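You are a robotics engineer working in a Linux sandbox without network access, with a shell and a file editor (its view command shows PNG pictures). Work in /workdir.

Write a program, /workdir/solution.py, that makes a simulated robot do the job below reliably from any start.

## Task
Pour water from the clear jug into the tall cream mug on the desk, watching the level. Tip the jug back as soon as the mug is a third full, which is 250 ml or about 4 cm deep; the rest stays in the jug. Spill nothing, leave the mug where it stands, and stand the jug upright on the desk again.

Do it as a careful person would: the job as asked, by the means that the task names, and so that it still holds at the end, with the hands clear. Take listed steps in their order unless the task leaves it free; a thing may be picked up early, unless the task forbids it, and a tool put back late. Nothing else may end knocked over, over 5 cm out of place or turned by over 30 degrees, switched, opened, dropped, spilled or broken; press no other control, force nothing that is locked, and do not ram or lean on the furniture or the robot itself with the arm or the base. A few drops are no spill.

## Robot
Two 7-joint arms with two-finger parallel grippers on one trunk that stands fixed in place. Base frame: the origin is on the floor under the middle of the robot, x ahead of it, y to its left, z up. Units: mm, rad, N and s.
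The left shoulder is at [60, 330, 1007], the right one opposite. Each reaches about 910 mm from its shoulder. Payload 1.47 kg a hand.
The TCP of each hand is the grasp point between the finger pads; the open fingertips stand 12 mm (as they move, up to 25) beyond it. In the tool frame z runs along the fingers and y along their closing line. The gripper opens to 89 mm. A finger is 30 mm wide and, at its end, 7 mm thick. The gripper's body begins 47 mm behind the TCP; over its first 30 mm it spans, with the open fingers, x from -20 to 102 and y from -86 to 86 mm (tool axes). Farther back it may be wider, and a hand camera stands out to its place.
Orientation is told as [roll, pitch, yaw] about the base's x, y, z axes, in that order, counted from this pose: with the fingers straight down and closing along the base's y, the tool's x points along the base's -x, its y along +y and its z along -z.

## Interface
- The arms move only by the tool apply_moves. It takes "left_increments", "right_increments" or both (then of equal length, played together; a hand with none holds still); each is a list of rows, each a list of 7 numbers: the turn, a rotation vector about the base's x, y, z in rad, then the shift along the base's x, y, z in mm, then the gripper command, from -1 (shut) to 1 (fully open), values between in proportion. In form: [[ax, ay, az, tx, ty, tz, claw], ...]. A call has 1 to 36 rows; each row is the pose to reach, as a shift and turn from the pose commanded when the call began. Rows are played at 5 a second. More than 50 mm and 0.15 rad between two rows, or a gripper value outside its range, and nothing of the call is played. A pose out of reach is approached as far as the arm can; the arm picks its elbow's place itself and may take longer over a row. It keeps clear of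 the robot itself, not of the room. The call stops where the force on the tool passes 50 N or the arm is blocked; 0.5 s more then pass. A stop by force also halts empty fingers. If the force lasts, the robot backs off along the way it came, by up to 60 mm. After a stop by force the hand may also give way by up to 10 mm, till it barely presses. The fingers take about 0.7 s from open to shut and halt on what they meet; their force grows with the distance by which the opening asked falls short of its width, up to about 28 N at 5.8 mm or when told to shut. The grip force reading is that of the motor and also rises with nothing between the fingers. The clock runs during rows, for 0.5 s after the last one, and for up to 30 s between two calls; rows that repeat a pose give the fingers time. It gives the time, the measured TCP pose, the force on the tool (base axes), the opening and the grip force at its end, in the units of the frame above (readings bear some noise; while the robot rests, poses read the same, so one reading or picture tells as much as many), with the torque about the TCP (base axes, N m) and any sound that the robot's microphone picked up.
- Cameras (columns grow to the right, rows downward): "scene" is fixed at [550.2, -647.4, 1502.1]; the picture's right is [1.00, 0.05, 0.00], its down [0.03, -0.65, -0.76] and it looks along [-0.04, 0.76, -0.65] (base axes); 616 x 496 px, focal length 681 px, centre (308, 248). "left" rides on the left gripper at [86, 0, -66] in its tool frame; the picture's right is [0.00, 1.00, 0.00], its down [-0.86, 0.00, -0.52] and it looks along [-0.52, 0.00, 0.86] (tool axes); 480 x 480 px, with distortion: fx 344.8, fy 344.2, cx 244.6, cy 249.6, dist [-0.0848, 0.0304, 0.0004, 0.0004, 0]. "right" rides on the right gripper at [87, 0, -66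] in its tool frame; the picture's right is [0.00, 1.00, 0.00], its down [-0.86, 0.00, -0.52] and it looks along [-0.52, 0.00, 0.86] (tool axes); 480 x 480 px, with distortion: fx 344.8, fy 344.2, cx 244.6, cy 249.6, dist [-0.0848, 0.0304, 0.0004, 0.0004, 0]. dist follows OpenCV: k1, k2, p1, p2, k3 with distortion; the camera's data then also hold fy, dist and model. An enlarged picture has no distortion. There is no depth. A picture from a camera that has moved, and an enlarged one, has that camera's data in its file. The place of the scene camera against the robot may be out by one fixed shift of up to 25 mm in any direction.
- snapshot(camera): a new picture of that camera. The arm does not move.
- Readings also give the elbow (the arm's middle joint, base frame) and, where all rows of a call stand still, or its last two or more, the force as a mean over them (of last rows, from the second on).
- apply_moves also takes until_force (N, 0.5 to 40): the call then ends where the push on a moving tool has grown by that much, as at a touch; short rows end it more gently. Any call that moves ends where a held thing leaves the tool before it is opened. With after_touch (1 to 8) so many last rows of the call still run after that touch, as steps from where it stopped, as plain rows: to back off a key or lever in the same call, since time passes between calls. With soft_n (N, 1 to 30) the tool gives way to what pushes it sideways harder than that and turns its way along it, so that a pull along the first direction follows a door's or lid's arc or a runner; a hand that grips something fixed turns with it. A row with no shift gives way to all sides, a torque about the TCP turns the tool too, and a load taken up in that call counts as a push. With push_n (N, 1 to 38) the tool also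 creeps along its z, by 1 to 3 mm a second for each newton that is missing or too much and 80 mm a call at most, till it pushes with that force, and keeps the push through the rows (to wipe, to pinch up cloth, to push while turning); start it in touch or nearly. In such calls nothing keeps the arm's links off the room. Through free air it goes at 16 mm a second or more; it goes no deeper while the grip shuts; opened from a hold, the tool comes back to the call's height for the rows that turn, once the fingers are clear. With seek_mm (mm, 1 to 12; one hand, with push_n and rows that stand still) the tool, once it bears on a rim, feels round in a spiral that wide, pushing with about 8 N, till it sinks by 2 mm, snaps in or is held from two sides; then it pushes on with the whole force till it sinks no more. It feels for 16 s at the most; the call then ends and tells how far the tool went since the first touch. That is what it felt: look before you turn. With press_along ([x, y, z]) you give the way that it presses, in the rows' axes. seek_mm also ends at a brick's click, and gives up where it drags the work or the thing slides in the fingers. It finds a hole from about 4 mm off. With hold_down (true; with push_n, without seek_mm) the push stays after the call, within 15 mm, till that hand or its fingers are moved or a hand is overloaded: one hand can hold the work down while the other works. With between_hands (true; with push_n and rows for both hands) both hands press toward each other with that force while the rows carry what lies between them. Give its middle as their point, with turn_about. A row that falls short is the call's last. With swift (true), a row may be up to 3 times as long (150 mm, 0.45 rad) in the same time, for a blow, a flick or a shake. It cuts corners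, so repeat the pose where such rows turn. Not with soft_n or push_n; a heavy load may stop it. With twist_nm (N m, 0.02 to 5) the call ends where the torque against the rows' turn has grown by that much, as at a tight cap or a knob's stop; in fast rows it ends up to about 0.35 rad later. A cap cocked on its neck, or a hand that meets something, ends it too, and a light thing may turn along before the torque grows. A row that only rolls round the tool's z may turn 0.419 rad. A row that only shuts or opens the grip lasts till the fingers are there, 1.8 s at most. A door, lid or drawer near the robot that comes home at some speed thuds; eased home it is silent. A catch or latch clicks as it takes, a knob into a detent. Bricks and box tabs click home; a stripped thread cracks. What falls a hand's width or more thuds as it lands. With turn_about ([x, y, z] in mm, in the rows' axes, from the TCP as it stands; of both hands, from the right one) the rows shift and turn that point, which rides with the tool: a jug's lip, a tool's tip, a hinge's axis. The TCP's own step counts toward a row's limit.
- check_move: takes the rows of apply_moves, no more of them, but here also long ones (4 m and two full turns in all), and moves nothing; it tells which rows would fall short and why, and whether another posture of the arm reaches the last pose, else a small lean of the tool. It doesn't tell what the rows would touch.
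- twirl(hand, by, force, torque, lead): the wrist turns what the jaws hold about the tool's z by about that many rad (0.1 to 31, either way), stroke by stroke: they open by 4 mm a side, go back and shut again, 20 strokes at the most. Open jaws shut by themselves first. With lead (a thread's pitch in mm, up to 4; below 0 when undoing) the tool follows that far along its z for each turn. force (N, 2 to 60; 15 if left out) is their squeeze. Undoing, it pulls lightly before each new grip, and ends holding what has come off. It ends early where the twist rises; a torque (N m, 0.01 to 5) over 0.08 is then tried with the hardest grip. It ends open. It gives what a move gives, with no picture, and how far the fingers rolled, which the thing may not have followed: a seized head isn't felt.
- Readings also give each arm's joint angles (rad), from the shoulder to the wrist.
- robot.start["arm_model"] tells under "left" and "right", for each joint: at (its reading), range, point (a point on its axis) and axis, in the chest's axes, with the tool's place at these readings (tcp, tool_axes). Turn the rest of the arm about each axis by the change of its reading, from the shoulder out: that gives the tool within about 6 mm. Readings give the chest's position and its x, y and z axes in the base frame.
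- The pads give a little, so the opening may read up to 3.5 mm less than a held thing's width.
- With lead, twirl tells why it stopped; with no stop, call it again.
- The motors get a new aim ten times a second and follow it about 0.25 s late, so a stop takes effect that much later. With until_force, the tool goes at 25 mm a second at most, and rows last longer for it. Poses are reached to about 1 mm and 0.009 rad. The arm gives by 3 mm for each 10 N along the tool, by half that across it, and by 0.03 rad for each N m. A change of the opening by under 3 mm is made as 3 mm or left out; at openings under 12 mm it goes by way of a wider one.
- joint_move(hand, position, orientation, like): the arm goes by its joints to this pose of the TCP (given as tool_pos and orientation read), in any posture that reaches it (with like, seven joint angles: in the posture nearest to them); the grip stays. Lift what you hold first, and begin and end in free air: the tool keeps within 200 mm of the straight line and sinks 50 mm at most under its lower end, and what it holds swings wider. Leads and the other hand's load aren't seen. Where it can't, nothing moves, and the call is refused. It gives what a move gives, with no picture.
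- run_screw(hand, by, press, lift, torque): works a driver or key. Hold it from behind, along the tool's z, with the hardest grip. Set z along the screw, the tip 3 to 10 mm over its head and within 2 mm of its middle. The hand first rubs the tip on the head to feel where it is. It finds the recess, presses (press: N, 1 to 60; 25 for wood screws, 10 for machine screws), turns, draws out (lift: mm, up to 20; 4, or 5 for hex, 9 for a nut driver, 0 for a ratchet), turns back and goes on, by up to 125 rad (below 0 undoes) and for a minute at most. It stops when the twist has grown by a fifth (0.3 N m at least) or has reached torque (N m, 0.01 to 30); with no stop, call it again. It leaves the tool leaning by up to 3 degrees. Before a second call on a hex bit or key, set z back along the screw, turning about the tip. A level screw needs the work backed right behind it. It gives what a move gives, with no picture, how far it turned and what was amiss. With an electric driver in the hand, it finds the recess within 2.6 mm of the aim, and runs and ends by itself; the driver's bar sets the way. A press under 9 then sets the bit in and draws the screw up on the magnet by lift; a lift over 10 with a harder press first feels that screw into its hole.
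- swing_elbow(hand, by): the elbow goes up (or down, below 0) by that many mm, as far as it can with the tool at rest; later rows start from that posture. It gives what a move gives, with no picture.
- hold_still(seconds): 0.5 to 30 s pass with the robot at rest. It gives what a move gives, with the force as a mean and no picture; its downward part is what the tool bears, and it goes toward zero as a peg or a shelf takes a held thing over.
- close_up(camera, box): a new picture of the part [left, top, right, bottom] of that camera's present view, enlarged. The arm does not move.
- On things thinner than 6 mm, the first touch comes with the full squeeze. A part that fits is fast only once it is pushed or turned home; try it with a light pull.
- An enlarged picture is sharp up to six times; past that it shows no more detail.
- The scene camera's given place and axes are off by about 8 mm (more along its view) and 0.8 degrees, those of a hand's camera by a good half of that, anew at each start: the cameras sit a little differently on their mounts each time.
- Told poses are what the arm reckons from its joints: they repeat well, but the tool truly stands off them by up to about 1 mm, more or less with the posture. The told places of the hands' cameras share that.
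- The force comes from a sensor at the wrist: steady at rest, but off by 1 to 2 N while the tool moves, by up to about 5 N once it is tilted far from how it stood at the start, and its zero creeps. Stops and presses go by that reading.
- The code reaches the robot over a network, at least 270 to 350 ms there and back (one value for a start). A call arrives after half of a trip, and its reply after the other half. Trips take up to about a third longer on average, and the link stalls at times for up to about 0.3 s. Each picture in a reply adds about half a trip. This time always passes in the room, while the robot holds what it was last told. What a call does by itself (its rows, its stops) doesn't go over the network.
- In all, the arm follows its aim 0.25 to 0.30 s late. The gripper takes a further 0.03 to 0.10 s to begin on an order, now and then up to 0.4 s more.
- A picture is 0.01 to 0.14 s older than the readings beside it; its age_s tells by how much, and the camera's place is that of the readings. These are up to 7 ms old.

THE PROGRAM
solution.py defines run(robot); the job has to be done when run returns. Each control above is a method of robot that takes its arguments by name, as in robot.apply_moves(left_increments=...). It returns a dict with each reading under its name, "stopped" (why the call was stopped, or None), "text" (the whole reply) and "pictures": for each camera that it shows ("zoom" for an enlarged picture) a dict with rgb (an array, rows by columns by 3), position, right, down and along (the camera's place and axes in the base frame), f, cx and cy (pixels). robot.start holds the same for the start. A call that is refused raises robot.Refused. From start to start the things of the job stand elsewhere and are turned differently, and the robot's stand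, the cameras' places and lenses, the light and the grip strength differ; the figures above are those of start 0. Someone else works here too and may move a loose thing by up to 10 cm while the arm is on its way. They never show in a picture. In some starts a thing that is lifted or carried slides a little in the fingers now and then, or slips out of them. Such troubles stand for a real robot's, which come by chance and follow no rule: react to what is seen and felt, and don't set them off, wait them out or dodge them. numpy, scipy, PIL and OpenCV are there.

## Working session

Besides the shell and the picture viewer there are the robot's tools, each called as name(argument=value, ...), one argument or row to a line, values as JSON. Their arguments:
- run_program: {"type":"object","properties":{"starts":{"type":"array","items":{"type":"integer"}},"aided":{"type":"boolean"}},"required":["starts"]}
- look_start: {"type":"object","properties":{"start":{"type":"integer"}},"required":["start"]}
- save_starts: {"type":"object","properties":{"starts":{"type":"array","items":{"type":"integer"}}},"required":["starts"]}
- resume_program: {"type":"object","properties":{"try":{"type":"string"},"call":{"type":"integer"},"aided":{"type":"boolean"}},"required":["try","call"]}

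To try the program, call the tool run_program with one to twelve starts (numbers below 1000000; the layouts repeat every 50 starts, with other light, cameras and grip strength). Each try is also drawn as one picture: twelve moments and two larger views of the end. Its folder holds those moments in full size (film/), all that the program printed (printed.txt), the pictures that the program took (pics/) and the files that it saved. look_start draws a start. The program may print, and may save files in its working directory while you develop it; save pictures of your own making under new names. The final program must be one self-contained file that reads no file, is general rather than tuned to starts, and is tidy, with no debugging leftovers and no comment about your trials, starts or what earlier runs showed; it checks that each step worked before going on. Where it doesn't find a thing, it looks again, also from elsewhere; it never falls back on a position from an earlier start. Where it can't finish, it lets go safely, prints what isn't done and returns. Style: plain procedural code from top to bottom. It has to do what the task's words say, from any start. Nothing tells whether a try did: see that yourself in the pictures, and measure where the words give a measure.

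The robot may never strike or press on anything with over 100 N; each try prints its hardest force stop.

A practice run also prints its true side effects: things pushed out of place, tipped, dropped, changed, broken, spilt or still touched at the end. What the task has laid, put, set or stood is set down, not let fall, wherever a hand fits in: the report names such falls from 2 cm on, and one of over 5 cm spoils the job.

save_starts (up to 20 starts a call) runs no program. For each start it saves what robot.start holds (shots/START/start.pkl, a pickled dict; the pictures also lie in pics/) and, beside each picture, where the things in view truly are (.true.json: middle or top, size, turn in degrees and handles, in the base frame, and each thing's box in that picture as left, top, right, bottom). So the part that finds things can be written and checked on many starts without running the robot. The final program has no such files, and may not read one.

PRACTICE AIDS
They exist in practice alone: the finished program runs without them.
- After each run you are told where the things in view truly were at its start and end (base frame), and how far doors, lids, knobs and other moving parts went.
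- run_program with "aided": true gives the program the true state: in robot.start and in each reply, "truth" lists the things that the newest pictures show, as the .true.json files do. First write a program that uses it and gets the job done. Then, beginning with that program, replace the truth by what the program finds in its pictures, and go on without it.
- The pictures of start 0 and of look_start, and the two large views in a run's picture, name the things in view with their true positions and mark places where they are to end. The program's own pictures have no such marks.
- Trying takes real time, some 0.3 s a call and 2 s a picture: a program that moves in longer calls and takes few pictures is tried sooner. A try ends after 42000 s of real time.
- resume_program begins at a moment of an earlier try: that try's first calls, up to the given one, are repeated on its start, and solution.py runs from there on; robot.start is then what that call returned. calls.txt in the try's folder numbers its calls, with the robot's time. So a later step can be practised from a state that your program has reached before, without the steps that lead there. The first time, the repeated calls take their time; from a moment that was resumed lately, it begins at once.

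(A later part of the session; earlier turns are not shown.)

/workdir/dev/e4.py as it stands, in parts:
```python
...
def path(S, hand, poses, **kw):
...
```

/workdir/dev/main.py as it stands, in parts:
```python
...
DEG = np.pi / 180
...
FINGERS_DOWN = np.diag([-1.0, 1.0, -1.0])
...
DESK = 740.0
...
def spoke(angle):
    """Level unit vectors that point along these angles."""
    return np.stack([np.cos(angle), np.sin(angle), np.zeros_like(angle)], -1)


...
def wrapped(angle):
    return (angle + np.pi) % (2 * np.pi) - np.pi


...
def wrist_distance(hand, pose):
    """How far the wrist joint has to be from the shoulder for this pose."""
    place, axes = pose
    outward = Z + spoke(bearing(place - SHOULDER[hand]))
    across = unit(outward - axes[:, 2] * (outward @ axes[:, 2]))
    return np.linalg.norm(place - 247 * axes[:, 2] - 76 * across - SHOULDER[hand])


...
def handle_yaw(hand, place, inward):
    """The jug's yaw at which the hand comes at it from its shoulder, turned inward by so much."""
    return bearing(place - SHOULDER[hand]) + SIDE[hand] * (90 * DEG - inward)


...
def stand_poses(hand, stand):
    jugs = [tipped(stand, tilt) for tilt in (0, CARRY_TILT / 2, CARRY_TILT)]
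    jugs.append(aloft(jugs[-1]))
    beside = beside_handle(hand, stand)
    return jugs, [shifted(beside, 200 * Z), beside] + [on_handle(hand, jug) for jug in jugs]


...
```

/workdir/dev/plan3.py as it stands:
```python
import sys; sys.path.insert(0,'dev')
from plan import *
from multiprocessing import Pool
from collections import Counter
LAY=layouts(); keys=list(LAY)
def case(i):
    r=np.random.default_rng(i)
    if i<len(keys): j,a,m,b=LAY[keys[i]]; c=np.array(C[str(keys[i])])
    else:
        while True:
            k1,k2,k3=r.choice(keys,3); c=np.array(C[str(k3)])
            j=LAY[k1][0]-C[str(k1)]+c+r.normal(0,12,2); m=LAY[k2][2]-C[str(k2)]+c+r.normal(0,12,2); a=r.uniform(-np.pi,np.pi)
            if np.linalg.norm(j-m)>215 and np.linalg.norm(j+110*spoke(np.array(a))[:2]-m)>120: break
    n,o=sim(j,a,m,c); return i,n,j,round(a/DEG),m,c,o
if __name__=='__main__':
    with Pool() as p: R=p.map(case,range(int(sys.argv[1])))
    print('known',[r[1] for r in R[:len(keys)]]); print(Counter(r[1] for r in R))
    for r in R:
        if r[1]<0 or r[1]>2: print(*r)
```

```bash
cd /workdir && sed -n 740,1113p solution.py
```

```text
        for hand in HANDS if room_to_furniture(s, balls_of([], poses)) > 10 else ():
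            twist = np.abs(np.unwrap([wrapped(bearing(axes[:, 0]) - bearing(place - SHOULDER[hand]))
                                      for place, axes in poses])).max()
            if twist < (60 if pinch[2] else 150) * DEG:
                stretch = max(wrist_distance(hand, pose) for pose in poses)
                cost = 0.3 * twist / DEG + max(0, stretch - 560) + 200 * pinch[2] + 0.3 * abs(abs(pinch[0]) / DEG - 90)
                if stretch < WRIST_REACH + 10:
                    options.append((cost, hand, poses))
    options.sort(key=lambda option: option[0])
    return next(((hand, poses) for _, hand, poses in options[:6]
                 if in_reach(s, hand, [fingers_down(hand, poses[0][0])] + poses)), None)


def one_shift(s, start, goals):
    """The way, hand and poses that bring the jug to one of the goals with a single pinch, or None."""
    for place, yaw in goals:
        by = wrapped(yaw - start[1])
        for angle in (by, by - np.sign(by) * 2 * np.pi)[:1 + int(abs(by) > 120 * DEG)]:
            way = way_of_jug(s, start, place, angle)
            choice = way and choose_pinch(s, way)
            if choice:
                return way, *choice
    return None


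def plan_shift(s, hand):
    """About how many pinches bring the jug to a stand that suits this hand, and the first of them; or None."""
    start = stand_of(s["jug"])
    if stand_suits(s, hand, start, 0):
        return 0, None
    goals = list(islice(stands_for(s, hand, start[0]), 8))
    shift = one_shift(s, start, goals)
    if shift:
        return 1, shift
    places = sorted(free_places(s, start[0]), key=lambda place: apart(place, start[0]) + 3 * place[0])
    nearer = None
    for stop in [(place, start[1] + by * DEG) for place in places[:8] for by in (0, -45, 45, -90, 90)]:
        shift = one_shift(s, start, [stop])
        if shift and one_shift(s, stop, goals[:3]):
            return 2, shift
        if shift and not nearer and stop[0][0] < start[0][0] - 20:
            nearer = 3, shift
    return nearer


def plan(s):
    """The hand that is to pour, and the shift that the jug needs first, if any."""
    options = []
    for hand in HANDS:
        pour_choice = choose_pour(s, hand)
        shifts = pour_choice and plan_shift(s, hand)
        if shifts:
            options.append((pour_choice[0] + 50 * shifts[0], hand, shifts[1]))
    if not options:
        raise Trouble("neither hand can bring the jug to the mug")
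    return min(options, key=lambda option: option[0])[1:]


# ---------------------------------------------------------------- the jug by its rim

def lower_until_standing(s, hand):
    """Lowers the hand until the desk bears what it holds."""
    for _ in range(20):
        weight = load(s, hand)
        if weight < 2.0:
            return
        try_move(s, hand, shifted(s["aim"][hand], -np.clip(0.45 * weight, 2, 5) * Z), 2.5)


def shift_jug(s, way, hand, poses):
    """Carries the jug by its rim, just clear of the desk, for as long as it hangs in the fingers."""
    above, *poses, _ = poses
    s["grip"][hand] = HALF_OPEN
    move(s, hand, fingers_down(hand, above[0] + 20 * Z))
    move(s, hand, above)
    if not mug_has_moved(s, take_picture(s, OTHER[hand])):
        move(s, hand, shifted(poses[0], 70 * Z))
        if jug_is_in_place(s, take_picture(s, hand)) and try_move(s, hand, poses[0], 8, until_force=4):
            tare(s, hand)
            if 2 < set_grip(s, hand, SHUT) < 14:
                for stand, pose in zip(way, poses):
                    if not try_move(s, hand, shifted(pose, 18 * Z), 7, 0.09):
                        break
                    note_stand(s, stand)
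                    if load(s, hand) < 2 or s["reply"][hand + "_grip_width"] < 2:
                        break
            lower_until_standing(s, hand)
            set_grip(s, hand, HALF_OPEN)
    withdraw(s, hand)


# ---------------------------------------------------------------- the jug by its handle

def take_handle(s, hand, stand):
    """Shuts the fingers on the handle while the other hand watches. Tells whether it is held."""
    watcher = OTHER[hand]
    above, beside, grasp = stand_poses(hand, stand)[1][:3]
    s["grip"][hand] = HALF_OPEN
    move(s, hand, level_pose(hand))
    move(s, hand, above)
    move(s, hand, shifted(beside, 130 * Z))
    if not try_move(s, hand, beside, 8, until_force=5):
        return False
    move(s, watcher, view_of(s, watcher, "jug", 480, 62 * DEG))
    held = False
    if jug_is_in_place(s, close_up_of(s, watcher, "jug")) and try_move(s, hand, grasp, 8, until_force=4):
        tare(s, hand)
        s["holder"] = hand
        s["width"] = set_grip(s, hand, SHUT)
        held = (11 < s["width"] < 22 and jug_is_in_place(s, close_up_of(s, watcher, "jug"))
                and not mug_has_moved(s, take_picture(s, watcher)))
    park(s, watcher)
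    if not held:
        s["holder"] = None
        set_grip(s, hand, HALF_OPEN)
        move(s, hand, beside, 15)
    return held


def held_jug(s, hand):
    """The pose that the jug has in this hand."""
    place, tool = s["aim"][hand]
    axes = tool @ grip_axes(hand, tilt_of(tool @ grip_axes(hand, CARRY_TILT).T)).T
    return place - axes @ HANDLE, axes


def carry(s, hand, jug, step=25.0, turn_step=0.07):
    move(s, hand, on_handle(hand, jug), step, turn_step)
    if s["reply"][hand + "_grip_width"] < s["width"] - 1:
        raise Trouble("the handle has slid off the pads")


def lift_jug(s, hand, stand):
    """Rolls the jug onto its foot's edge and lifts it."""
    if not play(s, hand, [on_handle(hand, tipped(stand, share * CARRY_TILT)) for share in eased(30)]):
        raise Trouble("the jug did not tip")
    s["lifted"] = True
    carry(s, hand, shifted(tipped(stand, CARRY_TILT), 25 * Z), 8)
    if load(s, hand) < 6:
        raise Trouble("the jug did not come off the desk")
    carry(s, hand, aloft(tipped(stand, CARRY_TILT)), 12)


def watch(s, hand):
    """Looks at spout and mug with the other hand's camera.

    Gives whether the mug is still there, how far the lip is off its place, and the ml seen in the mug.
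    """
    jug = held_jug(s, hand)
    mouth = jug[0] + RIM_HEIGHT["jug"] * jug[1][:, 2]
    pic = take_picture(s, OTHER[hand], (mouth + rim_at(s, "mug")) / 2, 110)
    rim = find_rim(pic, "mug", rim_at(s, "mug"), (15, 15))
    if not rim or apart(rim["middle"], rim_at(s, "mug")) > 8:
        return False, None, None
    return True, fit_held_jug(pic, jug), volume_seen(rim)


def tilt_jug(s, hand, yaw, tilt, slide, rows):
    """Tilts the jug about its lip, making up for a slide in the fingers, though never by going lower."""
    start = s["aim"][hand]
    goal = shifted(on_handle(hand, pouring(s, yaw, tilt)), -np.r_[slide[:2], min(slide[2], 0)])
    if not play(s, hand, [between(start, goal, row / rows) for row in range(1, rows + 1)]):
        raise Trouble("the jug could not be tilted")


def blend(seen, expected):
    """The volume by the level seen, steadied a little by what is expected from elsewhere."""
    return expected if seen is None else 0.9 * seen + 0.1 * expected


def pour(s, hand, yaw, slide):
    """Tilts the jug step by step, watching the level, and tips it back when that is reached or the mug has gone.

    Waves blur each reading, so the last few are averaged along the line on which the volume grows with
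    the tilt. The weight that the hand loses stands in where the level is not to be seen.
    """
    tilt_jug(s, hand, yaw, READY_TILT, slide, 10)
    before = s["volume"]
    gross = before + ML_PER_N * load(s, hand, 2.0)
    tilt, offsets, in_place = DRY_TILT + before / ML_PER_RAD, [], True
    tilt_jug(s, hand, yaw, tilt, slide, 8 + int(before / 20))
    while in_place and s["volume"] < WANTED and tilt < LAST_TILT and np.linalg.norm(slide) < MOST_SLIDE:
        if offsets:
            missing = WANTED - RUN_ON - ML_PER_RAD * tilt - np.mean(offsets[-4:])
            if missing < 8:
                break
            tilt += missing / np.ceil(missing / PORTION) / ML_PER_RAD
        else:
            tilt += np.clip((WANTED - before) / 3, 20, 65) / ML_PER_RAD
        tilt_jug(s, hand, yaw, tilt, slide, 6)
        weighed = gross + ML_PER_N * (s["reply"][hand + "_ft_force"] - s["empty"][hand])[2]
        in_place, slide_seen, seen = watch(s, hand)
        if slide_seen is not None:
            slide = slide + np.clip((slide_seen - slide) / 2, -6, 6)
        if offsets or (weighed > before + 90 if seen is None else seen > before + 15):
            s["volume"] = blend(seen, weighed)
            offsets.append(s["volume"] - ML_PER_RAD * tilt)
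    for tilt in np.linspace(tilt, READY_TILT, 3)[1:]:
        tilt_jug(s, hand, yaw, tilt, slide, 5)
    s["robot"].hold_still(seconds=1.0)
    weighed = gross - ML_PER_N * load(s, hand, 2.0)
    s["volume"] = max(blend(watch(s, hand)[2], weighed), 0)


def fill_mug(s, hand):
    """Brings the lifted jug over the mug and pours, following the mug for as long as this hand reaches it."""
    watcher = OTHER[hand]
    for _ in range(4):
        choice = choose_pour(s, hand)
        if not choice:
            return
        yaw = choice[1]
        expected = rim_at(s, "mug")
        carry(s, hand, aloft(pouring(s, yaw, READY_TILT)))
        if apart(locate(s, watcher, "mug", 500, 58 * DEG, [watcher])["middle"], expected) < 15:
            carry(s, hand, shifted(pouring(s, yaw, READY_TILT), 20 * Z))
            in_place, slide, _ = watch(s, hand)
            if in_place:
                if slide is None or np.linalg.norm(slide) > MOST_SLIDE:
                    raise Trouble("the jug has slid too far in the fingers")
                pour(s, hand, yaw, slide)
            carry(s, hand, aloft(held_jug(s, hand)), 12)
        park(s, watcher)
        if s["volume"] > ENOUGH:
            return


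def touch_down(s, hand, stand):
    """Carries the jug to the stand and lowers it. Tells whether the edge of its foot has come to bear on the desk."""
    landing = tipped(stand, 40 * DEG)
    for jug in (aloft(held_jug(s, hand)), aloft(landing)):
        if not try_move(s, hand, on_handle(hand, jug), 22, 0.06):
            return False
    place, axes = on_handle(hand, landing)
    if s["reply"][hand + "_grip_width"] < 10:
        place = place + BEHIND_PADS * axes[:, 2]
    if not try_move(s, hand, (place + 40 * Z, axes), 22, 0.06):
        return False
    try_move(s, hand, (place - 30 * Z, axes), 2.5, until_force=4)
    return bool(s["reply"]["stopped"])


def land(s, hand):
    """Brings the lifted jug down on the nearest stand."""
    try_move(s, hand, on_handle(hand, aloft(held_jug(s, hand))), 22, 0.06)
    park(s, OTHER[hand])
    here, old = held_jug(s, hand)[0], stand_of(s["jug"])
    stands = list(islice(stands_for(s, hand, here), 3)) + ([old] if stand_suits(s, hand, old, 15) else [])
    for stand in sorted(stands, key=lambda stand: apart(stand[0], here)) + [old]:
        if touch_down(s, hand, stand):
            note_stand(s, stand)
            s["lifted"] = False
            return
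    raise Trouble("the jug found no footing on the desk")


def roll_upright(s, hand):
    """Rolls the jug back onto its foot with a part of its weight in the hand, and lets it settle in loose fingers."""
    place, axes = held_jug(s, hand)
    tilt, yaw = tilt_of(axes), bearing(axes[:, 1]) - 90 * DEG
    foot = place - tipped((np.zeros(3), yaw), tilt)[0]
    while tilt > SETTLE_TILT:
        foot[2] += np.clip(0.3 * (4 - load(s, hand, 0.5)), -3, 3)
        tilt = max(tilt - 7 * DEG, SETTLE_TILT)
        try_move(s, hand, on_handle(hand, tipped((foot, yaw), tilt)), 10, 0.05)
        if s["reply"]["stopped"]:
            raise Trouble("the jug did not roll back onto its foot")
    set_grip(s, hand, max(s["reply"][hand + "_grip_width"] + 8, 13))
    foot[2] = DESK - 3
    try_move(s, hand, on_handle(hand, tipped((foot, yaw), 0)), 4, 0.03)


def give_way(s, hand):
    """Shifts the loose fingers along their closing line until neither of them presses on the handle."""
    for _ in range(4):
        place, axes = s["aim"][hand]
        push = felt(s, hand) @ axes[:, 1]
        if abs(push) < 1.5:
            return
        try_move(s, hand, (place + 4 * np.sign(push) * axes[:, 1], axes), 4)


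def let_go(s, hand):
    """Draws the fingers out of the handle.

    They open only after a first short pull: a handle that has slid behind the pads would stay hooked
    there, unless that pull swivels the jug away from the hand.
    """
    give_way(s, hand)
    start = s["aim"][hand]
    back = -start[1][:, 2]
    try_move(s, hand, shifted(start, 40 * back), 8)
    set_grip(s, hand, HALF_OPEN)
    give_way(s, hand)
    try_move(s, hand, shifted(s["aim"][hand], 35 * back), 8)
    if np.linalg.norm(felt(s, hand)) > 2.3:
        try_move(s, hand, start, 8)
        raise Trouble("the fingers did not come out of the handle")
    try_move(s, hand, shifted(s["aim"][hand], 30 * back), 15)
    s["holder"], s["lifted"] = None, False


def put_back(s, hand):
    """Stands the jug up again, from wherever the hand holds it, and lets go of it."""
    if s["grip"][hand] != SHUT:
        set_grip(s, hand, SHUT)
    if s["lifted"] and load(s, hand) > 4:
        land(s, hand)
    if not s["lifted"]:
        roll_upright(s, hand)
    let_go(s, hand)


def pour_with(s, hand):
    """One go at taking the jug, pouring and standing it up again."""
    stand = stand_of(s["jug"])
    if take_handle(s, hand, stand):
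        try:
            lift_jug(s, hand, stand)
            fill_mug(s, hand)
        except Trouble as trouble:
            print(f"Putting the jug back, since {trouble}.")
        put_back(s, hand)
    withdraw(s, hand)


# ---------------------------------------------------------------- the job

def clear_hands(s):
    """Parks both hands after a step has gone wrong; one that has the jug stands it up first."""
    if s["holder"]:
        put_back(s, s["holder"])
    for hand in HANDS:
        withdraw(s, hand)


def do_job(s):
    """Goes on with whatever the jug and the mug need next, looking at both again after each step."""
    survey(s)
    for _ in range(15):
        hand, shift = plan(s)
        try:
            if shift:
                shift_jug(s, *shift)
            else:
                pour_with(s, hand)
        except (Trouble, s["robot"].Refused) as trouble:
            print(f"Beginning anew, since {trouble}.")
            clear_hands(s)
        look_again(s, "mug")
        look_again(s, "jug")
        if s["volume"] > 0:
            s["volume"] = blend(volume_seen(s["mug"]), s["volume"])
        if s["volume"] > ENOUGH:
            return
    raise Trouble("the jug could not be brought to the mug")


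def run(robot):
    s = {"robot": robot, "reply": robot.start, "volume": 0.0, "holder": None, "lifted": False,
         "aim": {hand: measured_pose(robot.start, hand) for hand in HANDS},
         "grip": {hand: OPEN for hand in HANDS},
         "empty": {hand: np.zeros(3) for hand in HANDS},
         "camera_error": {camera: np.zeros(3) for camera in HANDS + ("scene",)}}
    try:
        do_job(s)
        print(f"Done: the mug holds about {s['volume']:.0f} ml and the jug stands on the desk.")
        return
    except (Trouble, robot.Refused) as trouble:
        print(f"Not done, since {trouble}. The mug holds about {s['volume']:.0f} of {WANTED:.0f} ml.")
    try:
        clear_hands(s)
    except (Trouble, robot.Refused) as trouble:
        print(f"The hands are not clear either, since {trouble}.")
```

run_program(
  starts=[42,43,44,45,46,47,48,49],
  aided=false,
)

```text
start 42: the program ran to its end; ended at 354 s after 268 calls; force stops 0; side effects: none; picture: runs/044_start42/film.png
truly, at the start (base frame, mm): water jug middle [712.0, -61.0, 845.0], turned -79.0 degrees; mug middle [652.0, 138.0, 808.0], turned -33.0 degrees
truly, at the end (base frame, mm): water jug middle [732.0, -128.0, 845.0], turned -41.0 degrees; mug middle [652.0, 138.0, 808.0], turned -33.0 degrees
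truly, parts that move: audio interface gain knob turns from 0 (shut) to 270 (open) degrees: 0 at the start, 0 to 0 on the way, 0 at the end; audio interface phantom switch turns from 0 (shut) to 50 (open) degrees: -0 at the start, -0 to -0 on the way, -0 at the end; audio interface monitor knob turns from 0 (shut) to 270 (open) degrees: 135 at the start, 135 to 135 on the way, 135 at the end; far screen power button slides from 0 (shut) to 2 (open) mm: -0 at the start, -0 to -0 on the way, -0 at the end
Done: the mug holds about 254 ml and the jug stands on the desk.

start 43: the program ran to its end; ended at 332 s after 191 calls; force stops 0; side effects: none; picture: runs/044_start43/film.png
truly, at the start (base frame, mm): water jug middle [558.0, 62.0, 845.0], turned 122.0 degrees; mug middle [644.0, 414.0, 808.0], turned 62.0 degrees
truly, at the end (base frame, mm): water jug middle [599.0, 74.0, 845.0], turned 51.0 degrees; mug middle [644.0, 414.0, 808.0], turned 62.0 degrees; far screen middle [962.0, 217.0, 1136.0], turned -74.0 degrees
truly, parts that move: little desk lamp power button slides from 0 (shut) to 3 (open) mm: -0 at the start, -0 to -0 on the way, -0 at the end; tablet power button slides from 0 (shut) to 1 (open) mm: -0 at the start, -0 to -0 on the way, -0 at the end; audio interface gain knob turns from 0 (shut) to 270 (open) degrees: 0 at the start, 0 to 0 on the way, 0 at the end; far screen power button slides from 0 (shut) to 2 (open) mm: -0 at the start, -0 to -0 on the way, -0 at the end
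Done: the mug holds about 246 ml and the jug stands on the desk.

start 44: the program ran to its end; ended at 417 s after 272 calls; force stops 0; side effects: none; picture: runs/044_start44/film.png
truly, at the start (base frame, mm): water jug middle [698.0, -63.0, 845.0], turned -72.0 degrees; mug middle [692.0, 276.0, 808.0], turned 95.0 degrees
truly, at the end (base frame, mm): water jug middle [676.0, -35.0, 845.0], turned 69.0 degrees; mug middle [692.0, 276.0, 808.0], turned 95.0 degrees
truly, parts that move: tablet power button slides from 0 (shut) to 1 (open) mm: -0 at the start, -0 to -0 on the way, -0 at the end; little desk lamp power button slides from 0 (shut) to 3 (open) mm: -0 at the start, -0 to -0 on the way, -0 at the end; audio interface gain knob turns from 0 (shut) to 270 (open) degrees: 0 at the start, 0 to 0 on the way, 0 at the end; audio interface phantom switch turns from 0 (shut) to 50 (open) degrees: -0 at the start, -0 to -0 on the way, -0 at the end; audio interface monitor knob turns from 0 (shut) to 270 (open) degrees: 135 at the start, 135 to 135 on the way, 135 at the end; far screen power button slides from 0 (shut) to 2 (open) mm: -0 at the start, -0 to -0 on the way, -0 at the end
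Done: the mug holds about 254 ml and the jug stands on the desk.

start 45: the program ran to its end; ended at 334 s after 192 calls; force stops 0; side effects: none; picture: runs/044_start45/film.png
truly, at the start (base frame, mm): water jug middle [699.0, -50.0, 845.0], turned 123.0 degrees; mug middle [817.0, 315.0, 808.0], turned 26.0 degrees
truly, at the end (base frame, mm): water jug middle [687.0, 104.0, 845.0], turned 78.0 degrees; mug middle [817.0, 315.0, 808.0], turned 26.0 degrees
truly, parts that move: little desk lamp power button slides from 0 (shut) to 3 (open) mm: -0 at the start, -0 to -0 on the way, -0 at the end; tablet power button slides from 0 (shut) to 1 (open) mm: -0 at the start, -0 to -0 on the way, -0 at the end; audio interface gain knob turns from 0 (shut) to 270 (open) degrees: 0 at the start, 0 to 0 on the way, 0 at the end; audio interface phantom switch turns from 0 (shut) to 50 (open) degrees: -0 at the start, -0 to -0 on the way, -0 at the end; audio interface monitor knob turns from 0 (shut) to 270 (open) degrees: 135 at the start, 135 to 135 on the way, 135 at the end; far screen power button slides from 0 (shut) to 2 (open) mm: -0 at the start, -0 to -0 on the way, -0 at the end
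Done: the mug holds about 234 ml and the jug stands on the desk.

start 46: the program ran to its end; ended at 330 s after 257 calls; force stops 0; side effects: none; picture: runs/044_start46/film.png
truly, at the start (base frame, mm): water jug middle [616.0, -254.0, 845.0], turned -48.0 degrees; mug middle [538.0, -44.0, 808.0], turned 114.0 degrees
truly, at the end (base frame, mm): water jug middle [636.0, -373.0, 845.0], turned -73.0 degrees; mug middle [538.0, -44.0, 808.0], turned 114.0 degrees
truly, parts that move: tablet power button slides from 0 (shut) to 1 (open) mm: -0 at the start, -0 to -0 on the way, -0 at the end; audio interface gain knob turns from 0 (shut) to 270 (open) degrees: 0 at the start, 0 to 0 on the way, 0 at the end; audio interface phantom switch turns from 0 (shut) to 50 (open) degrees: -0 at the start, -0 to -0 on the way, -0 at the end; audio interface monitor knob turns from 0 (shut) to 270 (open) degrees: 135 at the start, 135 to 135 on the way, 135 at the end; near screen power button slides from 0 (shut) to 2 (open) mm: -0 at the start, -0 to -0 on the way, -0 at the end
Done: the mug holds about 263 ml and the jug stands on the desk.

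start 47: the program ran to its end; ended at 874 s after 591 calls; force stops 0; side effects: none; picture: runs/044_start47/film.png
truly, at the start (base frame, mm): water jug middle [677.0, -6.0, 845.0], turned -25.0 degrees; mug middle [696.0, 208.0, 808.0], turned 39.0 degrees
truly, at the end (base frame, mm): water jug middle [677.0, -6.0, 845.0], turned -25.0 degrees; mug middle [696.0, 208.0, 808.0], turned 39.0 degrees
truly, parts that move: tablet power button slides from 0 (shut) to 1 (open) mm: -0 at the start, -0 to -0 on the way, -0 at the end; little desk lamp power button slides from 0 (shut) to 3 (open) mm: -0 at the start, -0 to -0 on the way, -0 at the end; audio interface gain knob turns from 0 (shut) to 270 (open) degrees: 0 at the start, 0 to 0 on the way, 0 at the end; audio interface phantom switch turns from 0 (shut) to 50 (open) degrees: -0 at the start, -0 to -0 on the way, -0 at the end; audio interface monitor knob turns from 0 (shut) to 270 (open) degrees: 135 at the start, 135 to 135 on the way, 135 at the end
Not done, since the jug could not be brought to the mug. The mug holds about 0 of 250 ml.

start 48: the program ran to its end; ended at 349 s after 204 calls; force stops 0; side effects: none; picture: runs/044_start48/film.png
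truly, at the start (base frame, mm): water jug middle [611.0, -49.0, 845.0], turned 25.0 degrees; mug middle [648.0, 137.0, 808.0], turned 79.0 degrees
truly, at the end (base frame, mm): water jug middle [689.0, 465.0, 845.0], turned 71.0 degrees; mug middle [648.0, 137.0, 808.0], turned 78.0 degrees
truly, parts that move: tablet power button slides from 0 (shut) to 1 (open) mm: -0 at the start, -0 to -0 on the way, -0 at the end; audio interface phantom switch turns from 0 (shut) to 50 (open) degrees: -0 at the start, -0 to -0 on the way, -0 at the end; audio interface monitor knob turns from 0 (shut) to 270 (open) degrees: 135 at the start, 135 to 135 on the way, 135 at the end; little desk lamp power button slides from 0 (shut) to 3 (open) mm: -0 at the start, -0 to -0 on the way, -0 at the end; audio interface gain knob turns from 0 (shut) to 270 (open) degrees: 0 at the start, 0 to 0 on the way, 0 at the end; far screen power button slides from 0 (shut) to 2 (open) mm: -0 at the start, -0 to -0 on the way, -0 at the end
Done: the mug holds about 226 ml and the jug stands on the desk.

start 49: the program ran to its end; ended at 337 s after 211 calls; force stops 0; side effects: none; picture: runs/044_start49/film.png
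truly, at the start (base frame, mm): water jug middle [615.0, -214.0, 845.0], turned -161.0 degrees; mug middle [644.0, 218.0, 808.0], turned -160.0 degrees
truly, at the end (base frame, mm): water jug middle [643.0, -87.0, 845.0], turned 66.0 degrees; mug middle [644.0, 218.0, 808.0], turned -160.0 degrees
truly, parts that move: tablet power button slides from 0 (shut) to 1 (open) mm: -0 at the start, -0 to -0 on the way, -0 at the end; little desk lamp power button slides from 0 (shut) to 3 (open) mm: -0 at the start, -0 to -0 on the way, -0 at the end; audio interface gain knob turns from 0 (shut) to 270 (open) degrees: 0 at the start, 0 to 0 on the way, 0 at the end; audio interface phantom switch turns from 0 (shut) to 50 (open) degrees: -0 at the start, -0 to -0 on the way, -0 at the end; audio interface monitor knob turns from 0 (shut) to 270 (open) degrees: 135 at the start, 135 to 135 on the way, 135 at the end; far screen power button slides from 0 (shut) to 2 (open) mm: -0 at the start, -0 to -0 on the way, -0 at the end
Done: the mug holds about 257 ml and the jug stands on the desk.
```

```bash
cd /workdir && ls runs/044_start47 && cat runs/044_start47/printed.txt && sed -n 1,130p runs/044_start47/calls.txt | cut -c1-200; ls runs/044_start47/pics | head -60
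```

```text
calls.txt
film
film.png
pics
printed.txt
solution.py
Not done, since the jug could not be brought to the mug. The mug holds about 0 of 250 ml.
1 3.8 s joint_move
2 7.6 s joint_move
3 8.8 s joint_move
4 10.0 s apply_moves
5 11.2 s joint_move
6 12.3 s apply_moves
7 13.6 s apply_moves
8 13.9 s snapshot
9 15.4 s joint_move
10 16.6 s apply_moves
11 17.0 s snapshot
12 17.5 s snapshot
13 18.6 s check_move
14 21.3 s apply_moves
15 21.6 s close_up
16 24.4 s apply_moves
17 24.8 s close_up
18 28.9 s apply_moves
19 29.3 s close_up
20 31.6 s joint_move
21 32.7 s apply_moves
22 33.1 s check_move
23 35.4 s apply_moves
24 35.9 s close_up
25 39.5 s apply_moves
26 40.0 s close_up
27 45.0 s apply_moves
28 45.5 s close_up
29 48.0 s joint_move
30 49.1 s apply_moves
31 49.5 s check_move
32 50.2 s check_move
33 50.6 s check_move
34 51.0 s check_move
35 51.4 s check_move
36 51.8 s check_move
37 52.2 s check_move
38 52.5 s check_move
39 52.9 s check_move
40 53.3 s check_move
41 53.6 s check_move
42 54.0 s check_move
43 56.9 s apply_moves
44 60.1 s apply_moves
45 61.6 s apply_moves
46 68.8 s apply_moves
47 69.3 s check_move
48 71.4 s apply_moves
49 71.8 s close_up
50 75.1 s apply_moves
51 77.0 s joint_move
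52 78.1 s apply_moves
53 80.0 s apply_moves
54 82.0 s apply_moves
55 84.8 s apply_moves
56 88.3 s joint_move
57 89.8 s apply_moves
58 90.3 s check_move
59 92.7 s apply_moves
60 93.1 s close_up
61 95.3 s joint_move
62 96.6 s apply_moves
63 97.0 s check_move
64 99.3 s apply_moves
65 99.6 s close_up
66 101.8 s joint_move
67 102.9 s apply_moves
68 103.4 s check_move
69 103.8 s check_move
70 104.2 s check_move
71 104.7 s check_move
72 105.0 s check_move
73 105.4 s check_move
74 105.8 s check_move
75 106.1 s check_move
76 106.5 s check_move
77 106.9 s check_move
78 107.4 s check_move
79 107.8 s check_move
80 110.9 s apply_moves
81 114.2 s apply_moves
82 115.7 s apply_moves
83 123.0 s apply_moves
84 123.5 s check_move
85 125.7 s apply_moves
86 126.1 s close_up
87 129.1 s apply_moves
88 130.9 s joint_move
89 132.1 s apply_moves
90 134.0 s apply_moves
91 135.8 s apply_moves
92 138.6 s apply_moves
93 142.5 s joint_move
94 144.0 s apply_moves
95 144.4 s check_move
96 146.8 s apply_moves
97 147.2 s close_up
98 149.3 s joint_move
99 150.5 s apply_moves
100 150.8 s check_move
101 153.2 s apply_moves
102 153.6 s close_up
103 155.8 s joint_move
104 157.0 s apply_moves
105 157.4 s check_move
106 157.8 s check_move
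107 158.1 s check_move
108 158.6 s check_move
109 159.0 s check_move
110 159.4 s check_move
111 159.9 s check_move
112 160.3 s check_move
113 160.7 s check_move
114 161.1 s check_move
115 161.6 s check_move
116 162.0 s check_move
117 164.9 s apply_moves
118 168.0 s apply_moves
119 169.5 s apply_moves
120 176.8 s apply_moves
121 177.2 s check_move
122 179.3 s apply_moves
123 179.7 s close_up
124 182.6 s apply_moves
125 184.6 s joint_move
126 185.7 s apply_moves
127 187.7 s apply_moves
128 189.4 s apply_moves
129 192.2 s apply_moves
130 195.6 s joint_move
000_left.json
000_left.png
000_right.json
000_right.png
000_scene.json
000_scene.png
010_left.json
010_left.png
013_left.json
013_left.png
014_right.json
014_right.png
018_zoom.json
018_zoom.png
020_zoom.json
020_zoom.png
023_zoom.json
023_zoom.png
029_zoom.json
029_zoom.png
031_zoom.json
031_zoom.png
034_zoom.json
034_zoom.png
058_zoom.json
058_zoom.png
072_zoom.json
072_zoom.png
078_zoom.json
078_zoom.png
103_zoom.json
103_zoom.png
117_zoom.json
117_zoom.png
122_zoom.json
122_zoom.png
146_zoom.json
146_zoom.png
159_zoom.json
159_zoom.png
164_zoom.json
164_zoom.png
187_zoom.json
187_zoom.png
200_zoom.json
200_zoom.png
205_zoom.json
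205_zoom.png
228_zoom.json
228_zoom.png
240_zoom.json
240_zoom.png
245_zoom.json
245_zoom.png
268_zoom.json
268_zoom.png
280_zoom.json
280_zoom.png
285_zoom.json
285_zoom.png
```

View /workdir/runs/044_start47/film.png

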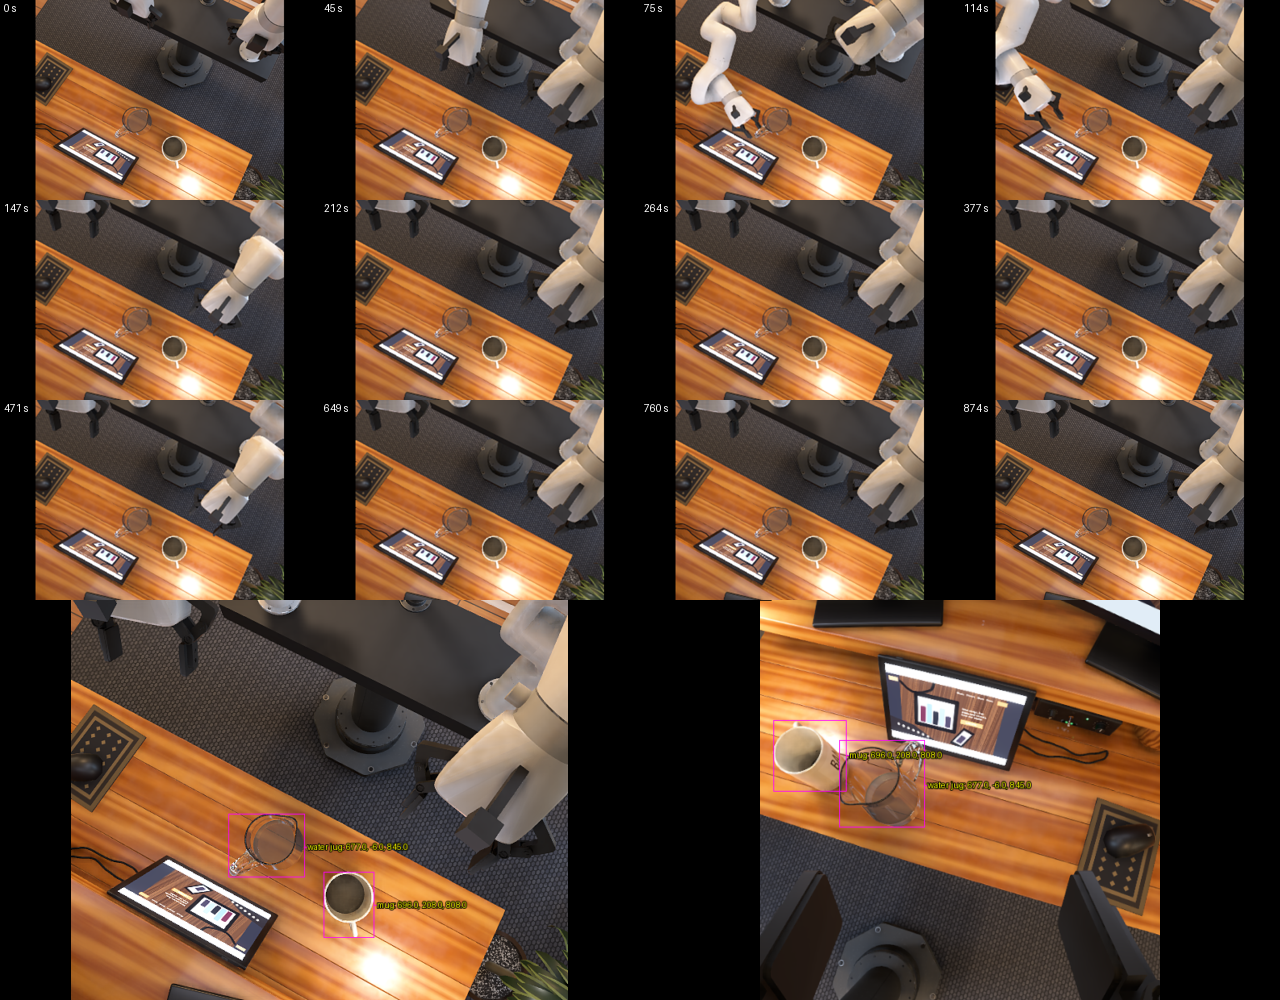

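```bash
cd /workdir && cat dev/fin.py; cat dev/mk.sh; cat dev/wrap.py; ls dev; python dev/fin.py runs/044_*
```

```text
import sys, glob, json
sys.path.insert(0,'dev')
from main import *
from util import sheet
from PIL import Image
def getpic(j):
    d=json.load(open(j)); d={k:(np.array(v) if isinstance(v,list) else v) for k,v in d.items()}
    d['rgb']=np.array(Image.open(j[:-5]+'.png').convert('RGB')); return d
def final_mug(run):
    zs=sorted(glob.glob(run+'/pics/*_zoom.json'))
    for j in zs[::-1][:4]:
        pic=getpic(j)
        t=(DESK+135-pic['position'][2])/pic['along'][2]
        rim=find_rim(pic,'mug',pic['position']+t*pic['along'],(40,40))
        if rim and rim['seen']>0.7: return rim
if __name__=='__main__':
    ims=[]
    for run in sys.argv[1:]:
        rim=final_mug(run)
        if not rim: print(run,'none'); continue
        pic=rim['pic']; el=np.degrees(np.arctan2((pic['position']-rim['middle'])[2],apart(pic['position'],rim['middle'])))
        v=volume_seen(rim)
        print(run,'elev %.0f scale %.3f'%(el,rim['scale']),v and round(v), open(run+'/printed.txt').read().strip().split('\n')[-1][:40])
        im=cv2.resize(pic['rgb'],(400,400),interpolation=cv2.INTER_AREA); cv2.putText(im,run[-8:]+' %s'%(v and round(v)),(5,20),0,0.6,(0,255,0),2); ims.append(im)
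    sheet(ims,4)
cd /workdir && cat dev/main.py $1 dev/wrap.py > solution.py


# ---- development wrapper
import pickle, traceback
np.set_printoptions(precision=1, suppress=True, linewidth=200)
_LOG = []
_TRUTH = {}
_STAGE = ["start"]
class _Proxy:
    def __init__(self, robot): self._r = robot; self.start = robot.start; self.Refused = robot.Refused
    def __getattr__(self, name):
        def call(**kw):
            r = getattr(self._r, name)(**kw)
            for t in r.get("truth", []): _TRUTH[t["name"]] = t
            if name != "check_move": _LOG.append(("%03d_%s" % (len(_LOG), _STAGE[-1]), r))
            if (r.get("stopped") and _STAGE[-1] != "put_back") or (name != "check_move" and "out of reach" in r["text"]):
                print("   !", _STAGE[-1], len(_LOG), str(r.get("stopped"))[:90], [l[:150] for l in r["text"].split("\n") if "reach" in l])
            for l in r["text"].split("\n"):
                if l.startswith("sound") or "heard" in l: print("   ~", _STAGE[-1], l[:120])
            return r
        return call
def _err(s):
    out = ""
    if "water jug" in _TRUTH and "jug" in s:
        t = _TRUTH["water jug"]; a = t["yaw"] * DEG
        if t["tilt"] < 3: out += " jug err %s %.1f" % ((rim_at(s, "jug") - t["centre"] + 26.5 * spoke(a))[:2], wrapped(stand_of(s["jug"])[1] - a) / DEG)
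        else: out += " jug tilt %d" % t["tilt"]
    if "mug" in _TRUTH and "mug" in s:
        t = _TRUTH["mug"]; out += " mug err %s" % (rim_at(s, "mug") - t["centre"] + 20 * spoke(t["yaw"] * DEG))[:2]
    return out
_NOTES = []
_blend, _watch = blend, watch
def blend(seen, weighed):
    _NOTES.append("seen %s weighed %.0f" % (seen and round(seen), weighed)); return _blend(seen, weighed)
def watch(s, hand):
    r = _watch(s, hand); about = 0
    _NOTES.append("t %.1f tilt %.1f about %.0f w %.1f %s" % (s["reply"]["time"], tilt_of(held_jug(s, hand)[1]) / DEG, about, s["reply"][hand + "_grip_width"], r)); return r
_roll = roll_upright
def roll_upright(s, hand):
    t = _TRUTH.get("water jug"); p, ax = s["aim"][hand]
    _NOTES.append("w %.1f h %s" % (s["reply"][hand + "_grip_width"], t and ((t["handles"][0] - p) @ ax).round())); _roll(s, hand)
def _traced(name):
    f = globals()[name]
    def g(s, *a):
        _STAGE.append(name)
        try: r = f(s, *a)
        finally: _STAGE.pop()
        extra = ""
        if name == "shift_jug": extra = " by %s%s to %s %.0f" % (a[1], " lean" if a[2][0][1][2, 2] > -0.99 else "", a[0][-1][0][:2], wrapped(a[0][-1][1]) / DEG)
        if name in ("pour", "put_back") and _NOTES: extra = " " + _NOTES[-1]
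        if name == "look_again" and _STAGE[-1] == "start" and s["volume"] == 0 and a[0] == "jug": return r
        if name == "take_handle": extra = " " + a[0]
        if name == "look_again" and a[0] == "mug": return r
        if name == "look_again" and s["volume"] == 0: return r
        print("%.0f" % s["reply"]["time"], name, r if isinstance(r, bool) else "", (_err(s).split(" mug")[0] if name in ("put_back", "survey") else "") + extra)
        return r
    globals()[name] = g
for _n in ("survey", "search", "shift_jug", "take_handle", "pour", "put_back", "look_again"): _traced(_n)
_run = run
def run(robot):
    try: _run(_Proxy(robot))
    except Exception: print(traceback.format_exc()[-900:])
    open("notes.txt", "w").write("\n".join(_NOTES))
    pickle.dump(_LOG, open("log.pkl", "wb"))
base.py
corners.json
e1.py
e2.py
e3.py
e4.py
e5.py
e6.py
e7.py
ed.py
edges.json
fake.py
fin.py
hh.py
jq.py
kin.py
lev.pkl
lev.py
lev2.py
lv.py
main.py
main_v1.py
main_v2.py
main_v3.py
main_v4.py
main_v5.py
main_v6.py
main_v7.py
main_v8.py
main_v9.py
mk.sh
nopour.py
plan.py
plan2.py
plan3.py
plan4.py
plan5.py
reg.py
see.py
seq.py
short.py
sl.py
sl2.py
sl3.py
t1.py
t2.py
t3.py
t4.py
t5.py
t6.py
t7.py
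t8.py
tab2.py
torq.py
tr.py
track.py
util.py
v.py
wr.py
wrap.py
x1.py
x2.py
x20.py
x3.py
x4.py
x5.py
x6.py
x7.py
x8.py
x9.py
runs/044_start42 elev 70 scale 1.029 254 Done: the mug holds about 254 ml and the
runs/044_start43 elev 70 scale 1.026 246 Done: the mug holds about 246 ml and the
runs/044_start44 elev 70 scale 1.013 256 Done: the mug holds about 254 ml and the
runs/044_start45 elev 70 scale 1.028 233 Done: the mug holds about 234 ml and the
runs/044_start46 elev 70 scale 1.025 264 Done: the mug holds about 263 ml and the
runs/044_start47 elev 70 scale 1.024 None Not done, since the jug could not be bro
runs/044_start48 elev 71 scale 1.009 224 Done: the mug holds about 226 ml and the
runs/044_start49 elev 70 scale 1.046 256 Done: the mug holds about 257 ml and the
```

```bash
cd /workdir && cp dev/main.py dev/main_v10.py && ls runs/044_start47/film && cat dev/nopour.py && cat > solution.py <<'EOF'
def run(robot):
    print(robot.start["text"])
    r = robot.snapshot(camera="right")
    r = robot.snapshot(camera="left")
EOF
grep -n "" runs/044_start47/calls.txt | sed -n 44,52p
```

```text
00_0s.png
01_45s.png
02_75s.png
03_114s.png
04_147s.png
05_212s.png
06_264s.png
07_377s.png
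08_471s.png
09_649s.png
10_760s.png
11_874s.png


def pour(s, hand, yaw, slide):
    for tilt in (54, 62, 54): tilt_jug(s, hand, yaw, tilt * DEG, slide, 10)
    s["volume"] = 250.0
44:44 60.1 s apply_moves
45:45 61.6 s apply_moves
46:46 68.8 s apply_moves
47:47 69.3 s check_move
48:48 71.4 s apply_moves
49:49 71.8 s close_up
50:50 75.1 s apply_moves
51:51 77.0 s joint_move
52:52 78.1 s apply_moves
```

resume_program(
  try="044_start47",
  call=50,
)

```text
start 47: the program ran to its end; ended at 76 s after 2 calls; force stops 0; side effects: none; picture: runs/045_start47/film.png
truly, at the start (base frame, mm): water jug middle [677.0, -6.0, 845.0], turned -25.0 degrees; mug middle [696.0, 208.0, 808.0], turned 39.0 degrees
truly, at the end (base frame, mm): water jug middle [677.0, -6.0, 845.0], turned -25.0 degrees; mug middle [696.0, 208.0, 808.0], turned 39.0 degrees; tablet computer middle [857.0, -73.0, 841.0], turned -89.0 degrees; tablet power button middle [892.0, 37.0, 941.0], slid to -0.0 (shut 0.0, open 1.0); interface lead middle [908.0, -303.0, 745.0]; far screen power button middle [1061.0, -104.0, 1002.0], slid to -0.0 (shut 0.0, open 2.0); audio interface phantom switch middle [956.0, -335.0, 780.0], turned to -0.0 degrees (shut 0.0, open 50.0); far screen middle [1012.0, 117.0, 1136.0], turned -74.0 degrees; audio interface monitor knob middle [961.0, -410.0, 782.0], turned to 135.0 degrees (shut 0.0, open 270.0); toy elephant middle [1004.0, -384.0, 847.0], turned -70.0 degrees; audio interface middle [1035.0, -350.0, 775.0], turned -90.0 degrees
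truly, parts that move: little desk lamp power button slides from 0 (shut) to 3 (open) mm: -0 at the start, -0 to -0 on the way, -0 at the end; audio interface gain knob turns from 0 (shut) to 270 (open) degrees: 0 at the start, 0 to 0 on the way, 0 at the end; audio interface phantom switch turns from 0 (shut) to 50 (open) degrees: -0 at the start, -0 to -0 on the way, -0 at the end; audio interface monitor knob turns from 0 (shut) to 270 (open) degrees: 135 at the start, 135 to 135 on the way, 135 at the end; tablet power button slides from 0 (shut) to 1 (open) mm: -0 at the start, -0 to -0 on the way, -0 at the end; far screen power button slides from 0 (shut) to 2 (open) mm: -0 at the start, -0 to -0 on the way, -0 at the end
time: 75.1
left_tool_pos: [466.8, 106.7, 1265.6]
left_orientation: [0.002, 1.033, 2.644]
left_ft_force: [0.6, 0.6, 0.5]
left_moment: [-0.03, 0.09, -0.1]
left_grip_width: 88.8
left_finger_force: 0.1
left_joint angles: [0.41, -0.646, 0.072, 2.283, 0.106, 0.471, -0.072]
left_elbow: [-65.0, 379.9, 1272.9]
right_tool_pos: [735.9, -65.7, 878.1]
right_orientation: [-0.611, 1.484, -2.62]
right_ft_force: [0.6, -0.2, 0.2]
right_moment: [-0.03, 0.04, 0.09]
right_grip_width: 44.8
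right_finger_force: 0.0
right_joint angles: [-0.005, 1.566, 0.098, 0.517, -1.499, -1.114, 1.089]
right_elbow: [353.1, -327.0, 956.0]
right hand out of reach, approached as far as the arm can: row 9 (row 9: the arm is stretched; short by 8.0 mm and 0.0 rad)
right joints allow a turn about the tool's z of: [1.92, -4.189]
chest position: [-0.2, 0.0, 1006.9]
chest axes: [[1.0, 0.0, 0.0], [0.0, 1.0, 0.0], [0.0, 0.0, 1.0]]
```

```bash
cd /workdir && cp dev/main.py solution.py && cat dev/plan5.py; cat dev/fake.py | head -60; cat dev/kin.py | head -70; cat > /tmp/a.py <<'EOF'
import sys; sys.path.insert(0,'dev')
from main import *
yaw=-25*DEG
st=(np.array([677,-6,DESK])-26.5*spoke(yaw),yaw)
j,h=stand_poses("right",st)
print([round(wrist_distance("right",p)) for p in h], h[2][0], -wrapped(handle_yaw("right",st[0],0)-yaw)/DEG)
ax=Rotation.from_euler("xyz",[-0.611, 1.484, -2.62]).as_matrix()@FINGERS_DOWN
print(wrist_distance("right",(np.array([735.9,-65.7,878.1]),ax)))
EOF
python /tmp/a.py
```

```text
import sys; sys.path.insert(0,'dev')
from plan3 import *
for i in map(int,sys.argv[1:]):
    _,n,j,a,m,c,o=case(i)
    s={'lifted':False,'corner':np.r_[c,740.],'mug':{'middle':np.r_[m,875]},'jug':{'middle':np.r_[j,949],'axes':turn(Z,a*DEG)}}
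    print(i,'jug',j-c,a,'mug',m-c,'corner',c)
    st=stand_of(s['jug'])
    for h in HANDS:
        print('  ',h,'pour',choose_pour(s,h),'stands',[((p-s['corner'])[:2],round(y/DEG)) for p,y in stands_for(s,h,st[0])][:4],'shift',(plan_shift(s,h) or [None])[0])
        if not choose_pour(s,h):
            o=[]
            for inward in np.arange(-60,61,10)*DEG:
                jugs,hands=pour_poses(s,h,handle_yaw(h,rim_at(s,'mug'),inward))
                o.append('%.0f:%.0f/%.0f/%.0f'%(inward/DEG,room_to_furniture(s,balls_of(jugs,hands)),max(wrist_distance(h,p) for p in hands),lever(h,hands)))
            print('     ',*o)
    for inward in (-30,-10,10,30):
        stand=(st[0],handle_yaw('right',st[0],inward*DEG)); jugs,hands=stand_poses('right',stand); b=balls_of(jugs,hands)
        print('      right in place',inward,'mug %.0f furn %.0f'%(room_to_mug(s,b),room_to_furniture(s,b)),np.array([wrist_distance('right',p) for p in hands]))


# ---- dev: pretend that a thing was moved, by corrupting the belief
_F = {"n": 0, "done": False}
def _rng(s):
    if "rng" not in _F:
        _F["rng"] = np.random.default_rng(int(abs(s["robot"].start["left_tool_pos"][0]) * 10 + abs(s["robot"].start["right_tool_pos"][1]) * 1000) + _SALT)
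        _F["mode"] = _MODES[_F["rng"].integers(len(_MODES))]
    return _F["rng"]
def _corrupt(s, thing):
    r = _rng(s)
    for _ in range(200):
        d = r.uniform(15, 100) * spoke(r.uniform(0, 6.28))
        p = s[thing]["middle"] + d
        other = rim_at(s, "mug" if thing == "jug" else "jug")
        if 70 < p[0] - s["corner"][0] < 260 and (apart(p, other) > 200 or s["lifted"]): break
    s[thing] = dict(s[thing], middle=p, axes=s[thing]["axes"] @ turn(Z, r.uniform(-0.2, 0.2)))
    _F["done"] = True
    print("FAKE", _F["mode"], thing, d[:2])
_plan, _lift, _watch0 = plan, lift_jug, watch
def plan(s):
    _rng(s); _F["n"] += 1
    if not _F["done"]:
        if _F["mode"] == "A": _corrupt(s, "jug")
        if _F["mode"] == "C": _corrupt(s, "mug")
        if _F["mode"] in "BF" and _plan(s)[1] is None: _corrupt(s, "jug" if _F["mode"] == "B" else "mug")
    return _plan(s)
def lift_jug(s, *a):
    _lift(s, *a)
    if not _F["done"] and _F["mode"] == "D": _corrupt(s, "mug")
def watch(s, *a):
    if not _F["done"] and _F["mode"] == "E": _corrupt(s, "mug")
    return _watch0(s, *a)
_MODES, _SALT = "AABBCDEF", 0

def rot(axis, angle):
    x, y, z = axis
    K = np.array([[0, -z, y], [z, 0, -x], [-y, x, 0]])
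    return np.eye(3) + np.sin(angle) * K + (1 - np.cos(angle)) * K @ K

def arm_of(start, hand):
    m = start["arm_model"][hand]
    C, c = np.array(start["chest axes"], float).T, np.array(start["chest position"], float)
    return {"at": np.array(m["at"]), "range": np.array(m["range"]), "point": np.array(m["point"]) @ C.T + c,
            "axis": np.array([unit(C @ a) for a in m["axis"]]), "tcp": C @ m["tcp"] + c,
            "axes": Rot.from_matrix(C @ np.array(m["tool_axes"]).T).as_matrix()}

def forward(arm, q):
    R, t = np.eye(3), np.zeros(3)
    points, axes = np.zeros((7, 3)), np.zeros((7, 3))
    for i in range(7):
        p = arm["point"][i]
        points[i], axes[i] = R @ p + t, R @ arm["axis"][i]
        Q = rot(arm["axis"][i], q[i] - arm["at"][i])
        t, R = R @ (p - Q @ p) + t, R @ Q
    return R @ arm["tcp"] + t, R @ arm["axes"], points, axes

def solve(arm, p, R, q, steps=40, pull=0.0, margin=0.1):
    q = np.array(q, float); lo, hi = arm["range"][:, 0] + margin, arm["range"][:, 1] - margin
    for k in range(steps):
        tp, tR, points, axes = forward(arm, q)
        e = np.concatenate([(p - tp) / 300, Rot.from_matrix(R @ tR.T).as_rotvec()])
        if np.abs(e).max() < 2e-3: return q
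        J = np.vstack([np.cross(axes, tp - points).T / 300, axes.T])
        Ji = J.T @ np.linalg.inv(J @ J.T + 1e-3 * np.eye(6))
        dq = Ji @ e
        q = np.clip(q + dq * min(1, 0.4 / np.abs(dq).max()), lo, hi)
    return None
[517, 544, 581, 516, 455, 440] [749.50462296 -39.80946094 876.        ] 35.52153576130232
562.5947118602828
```

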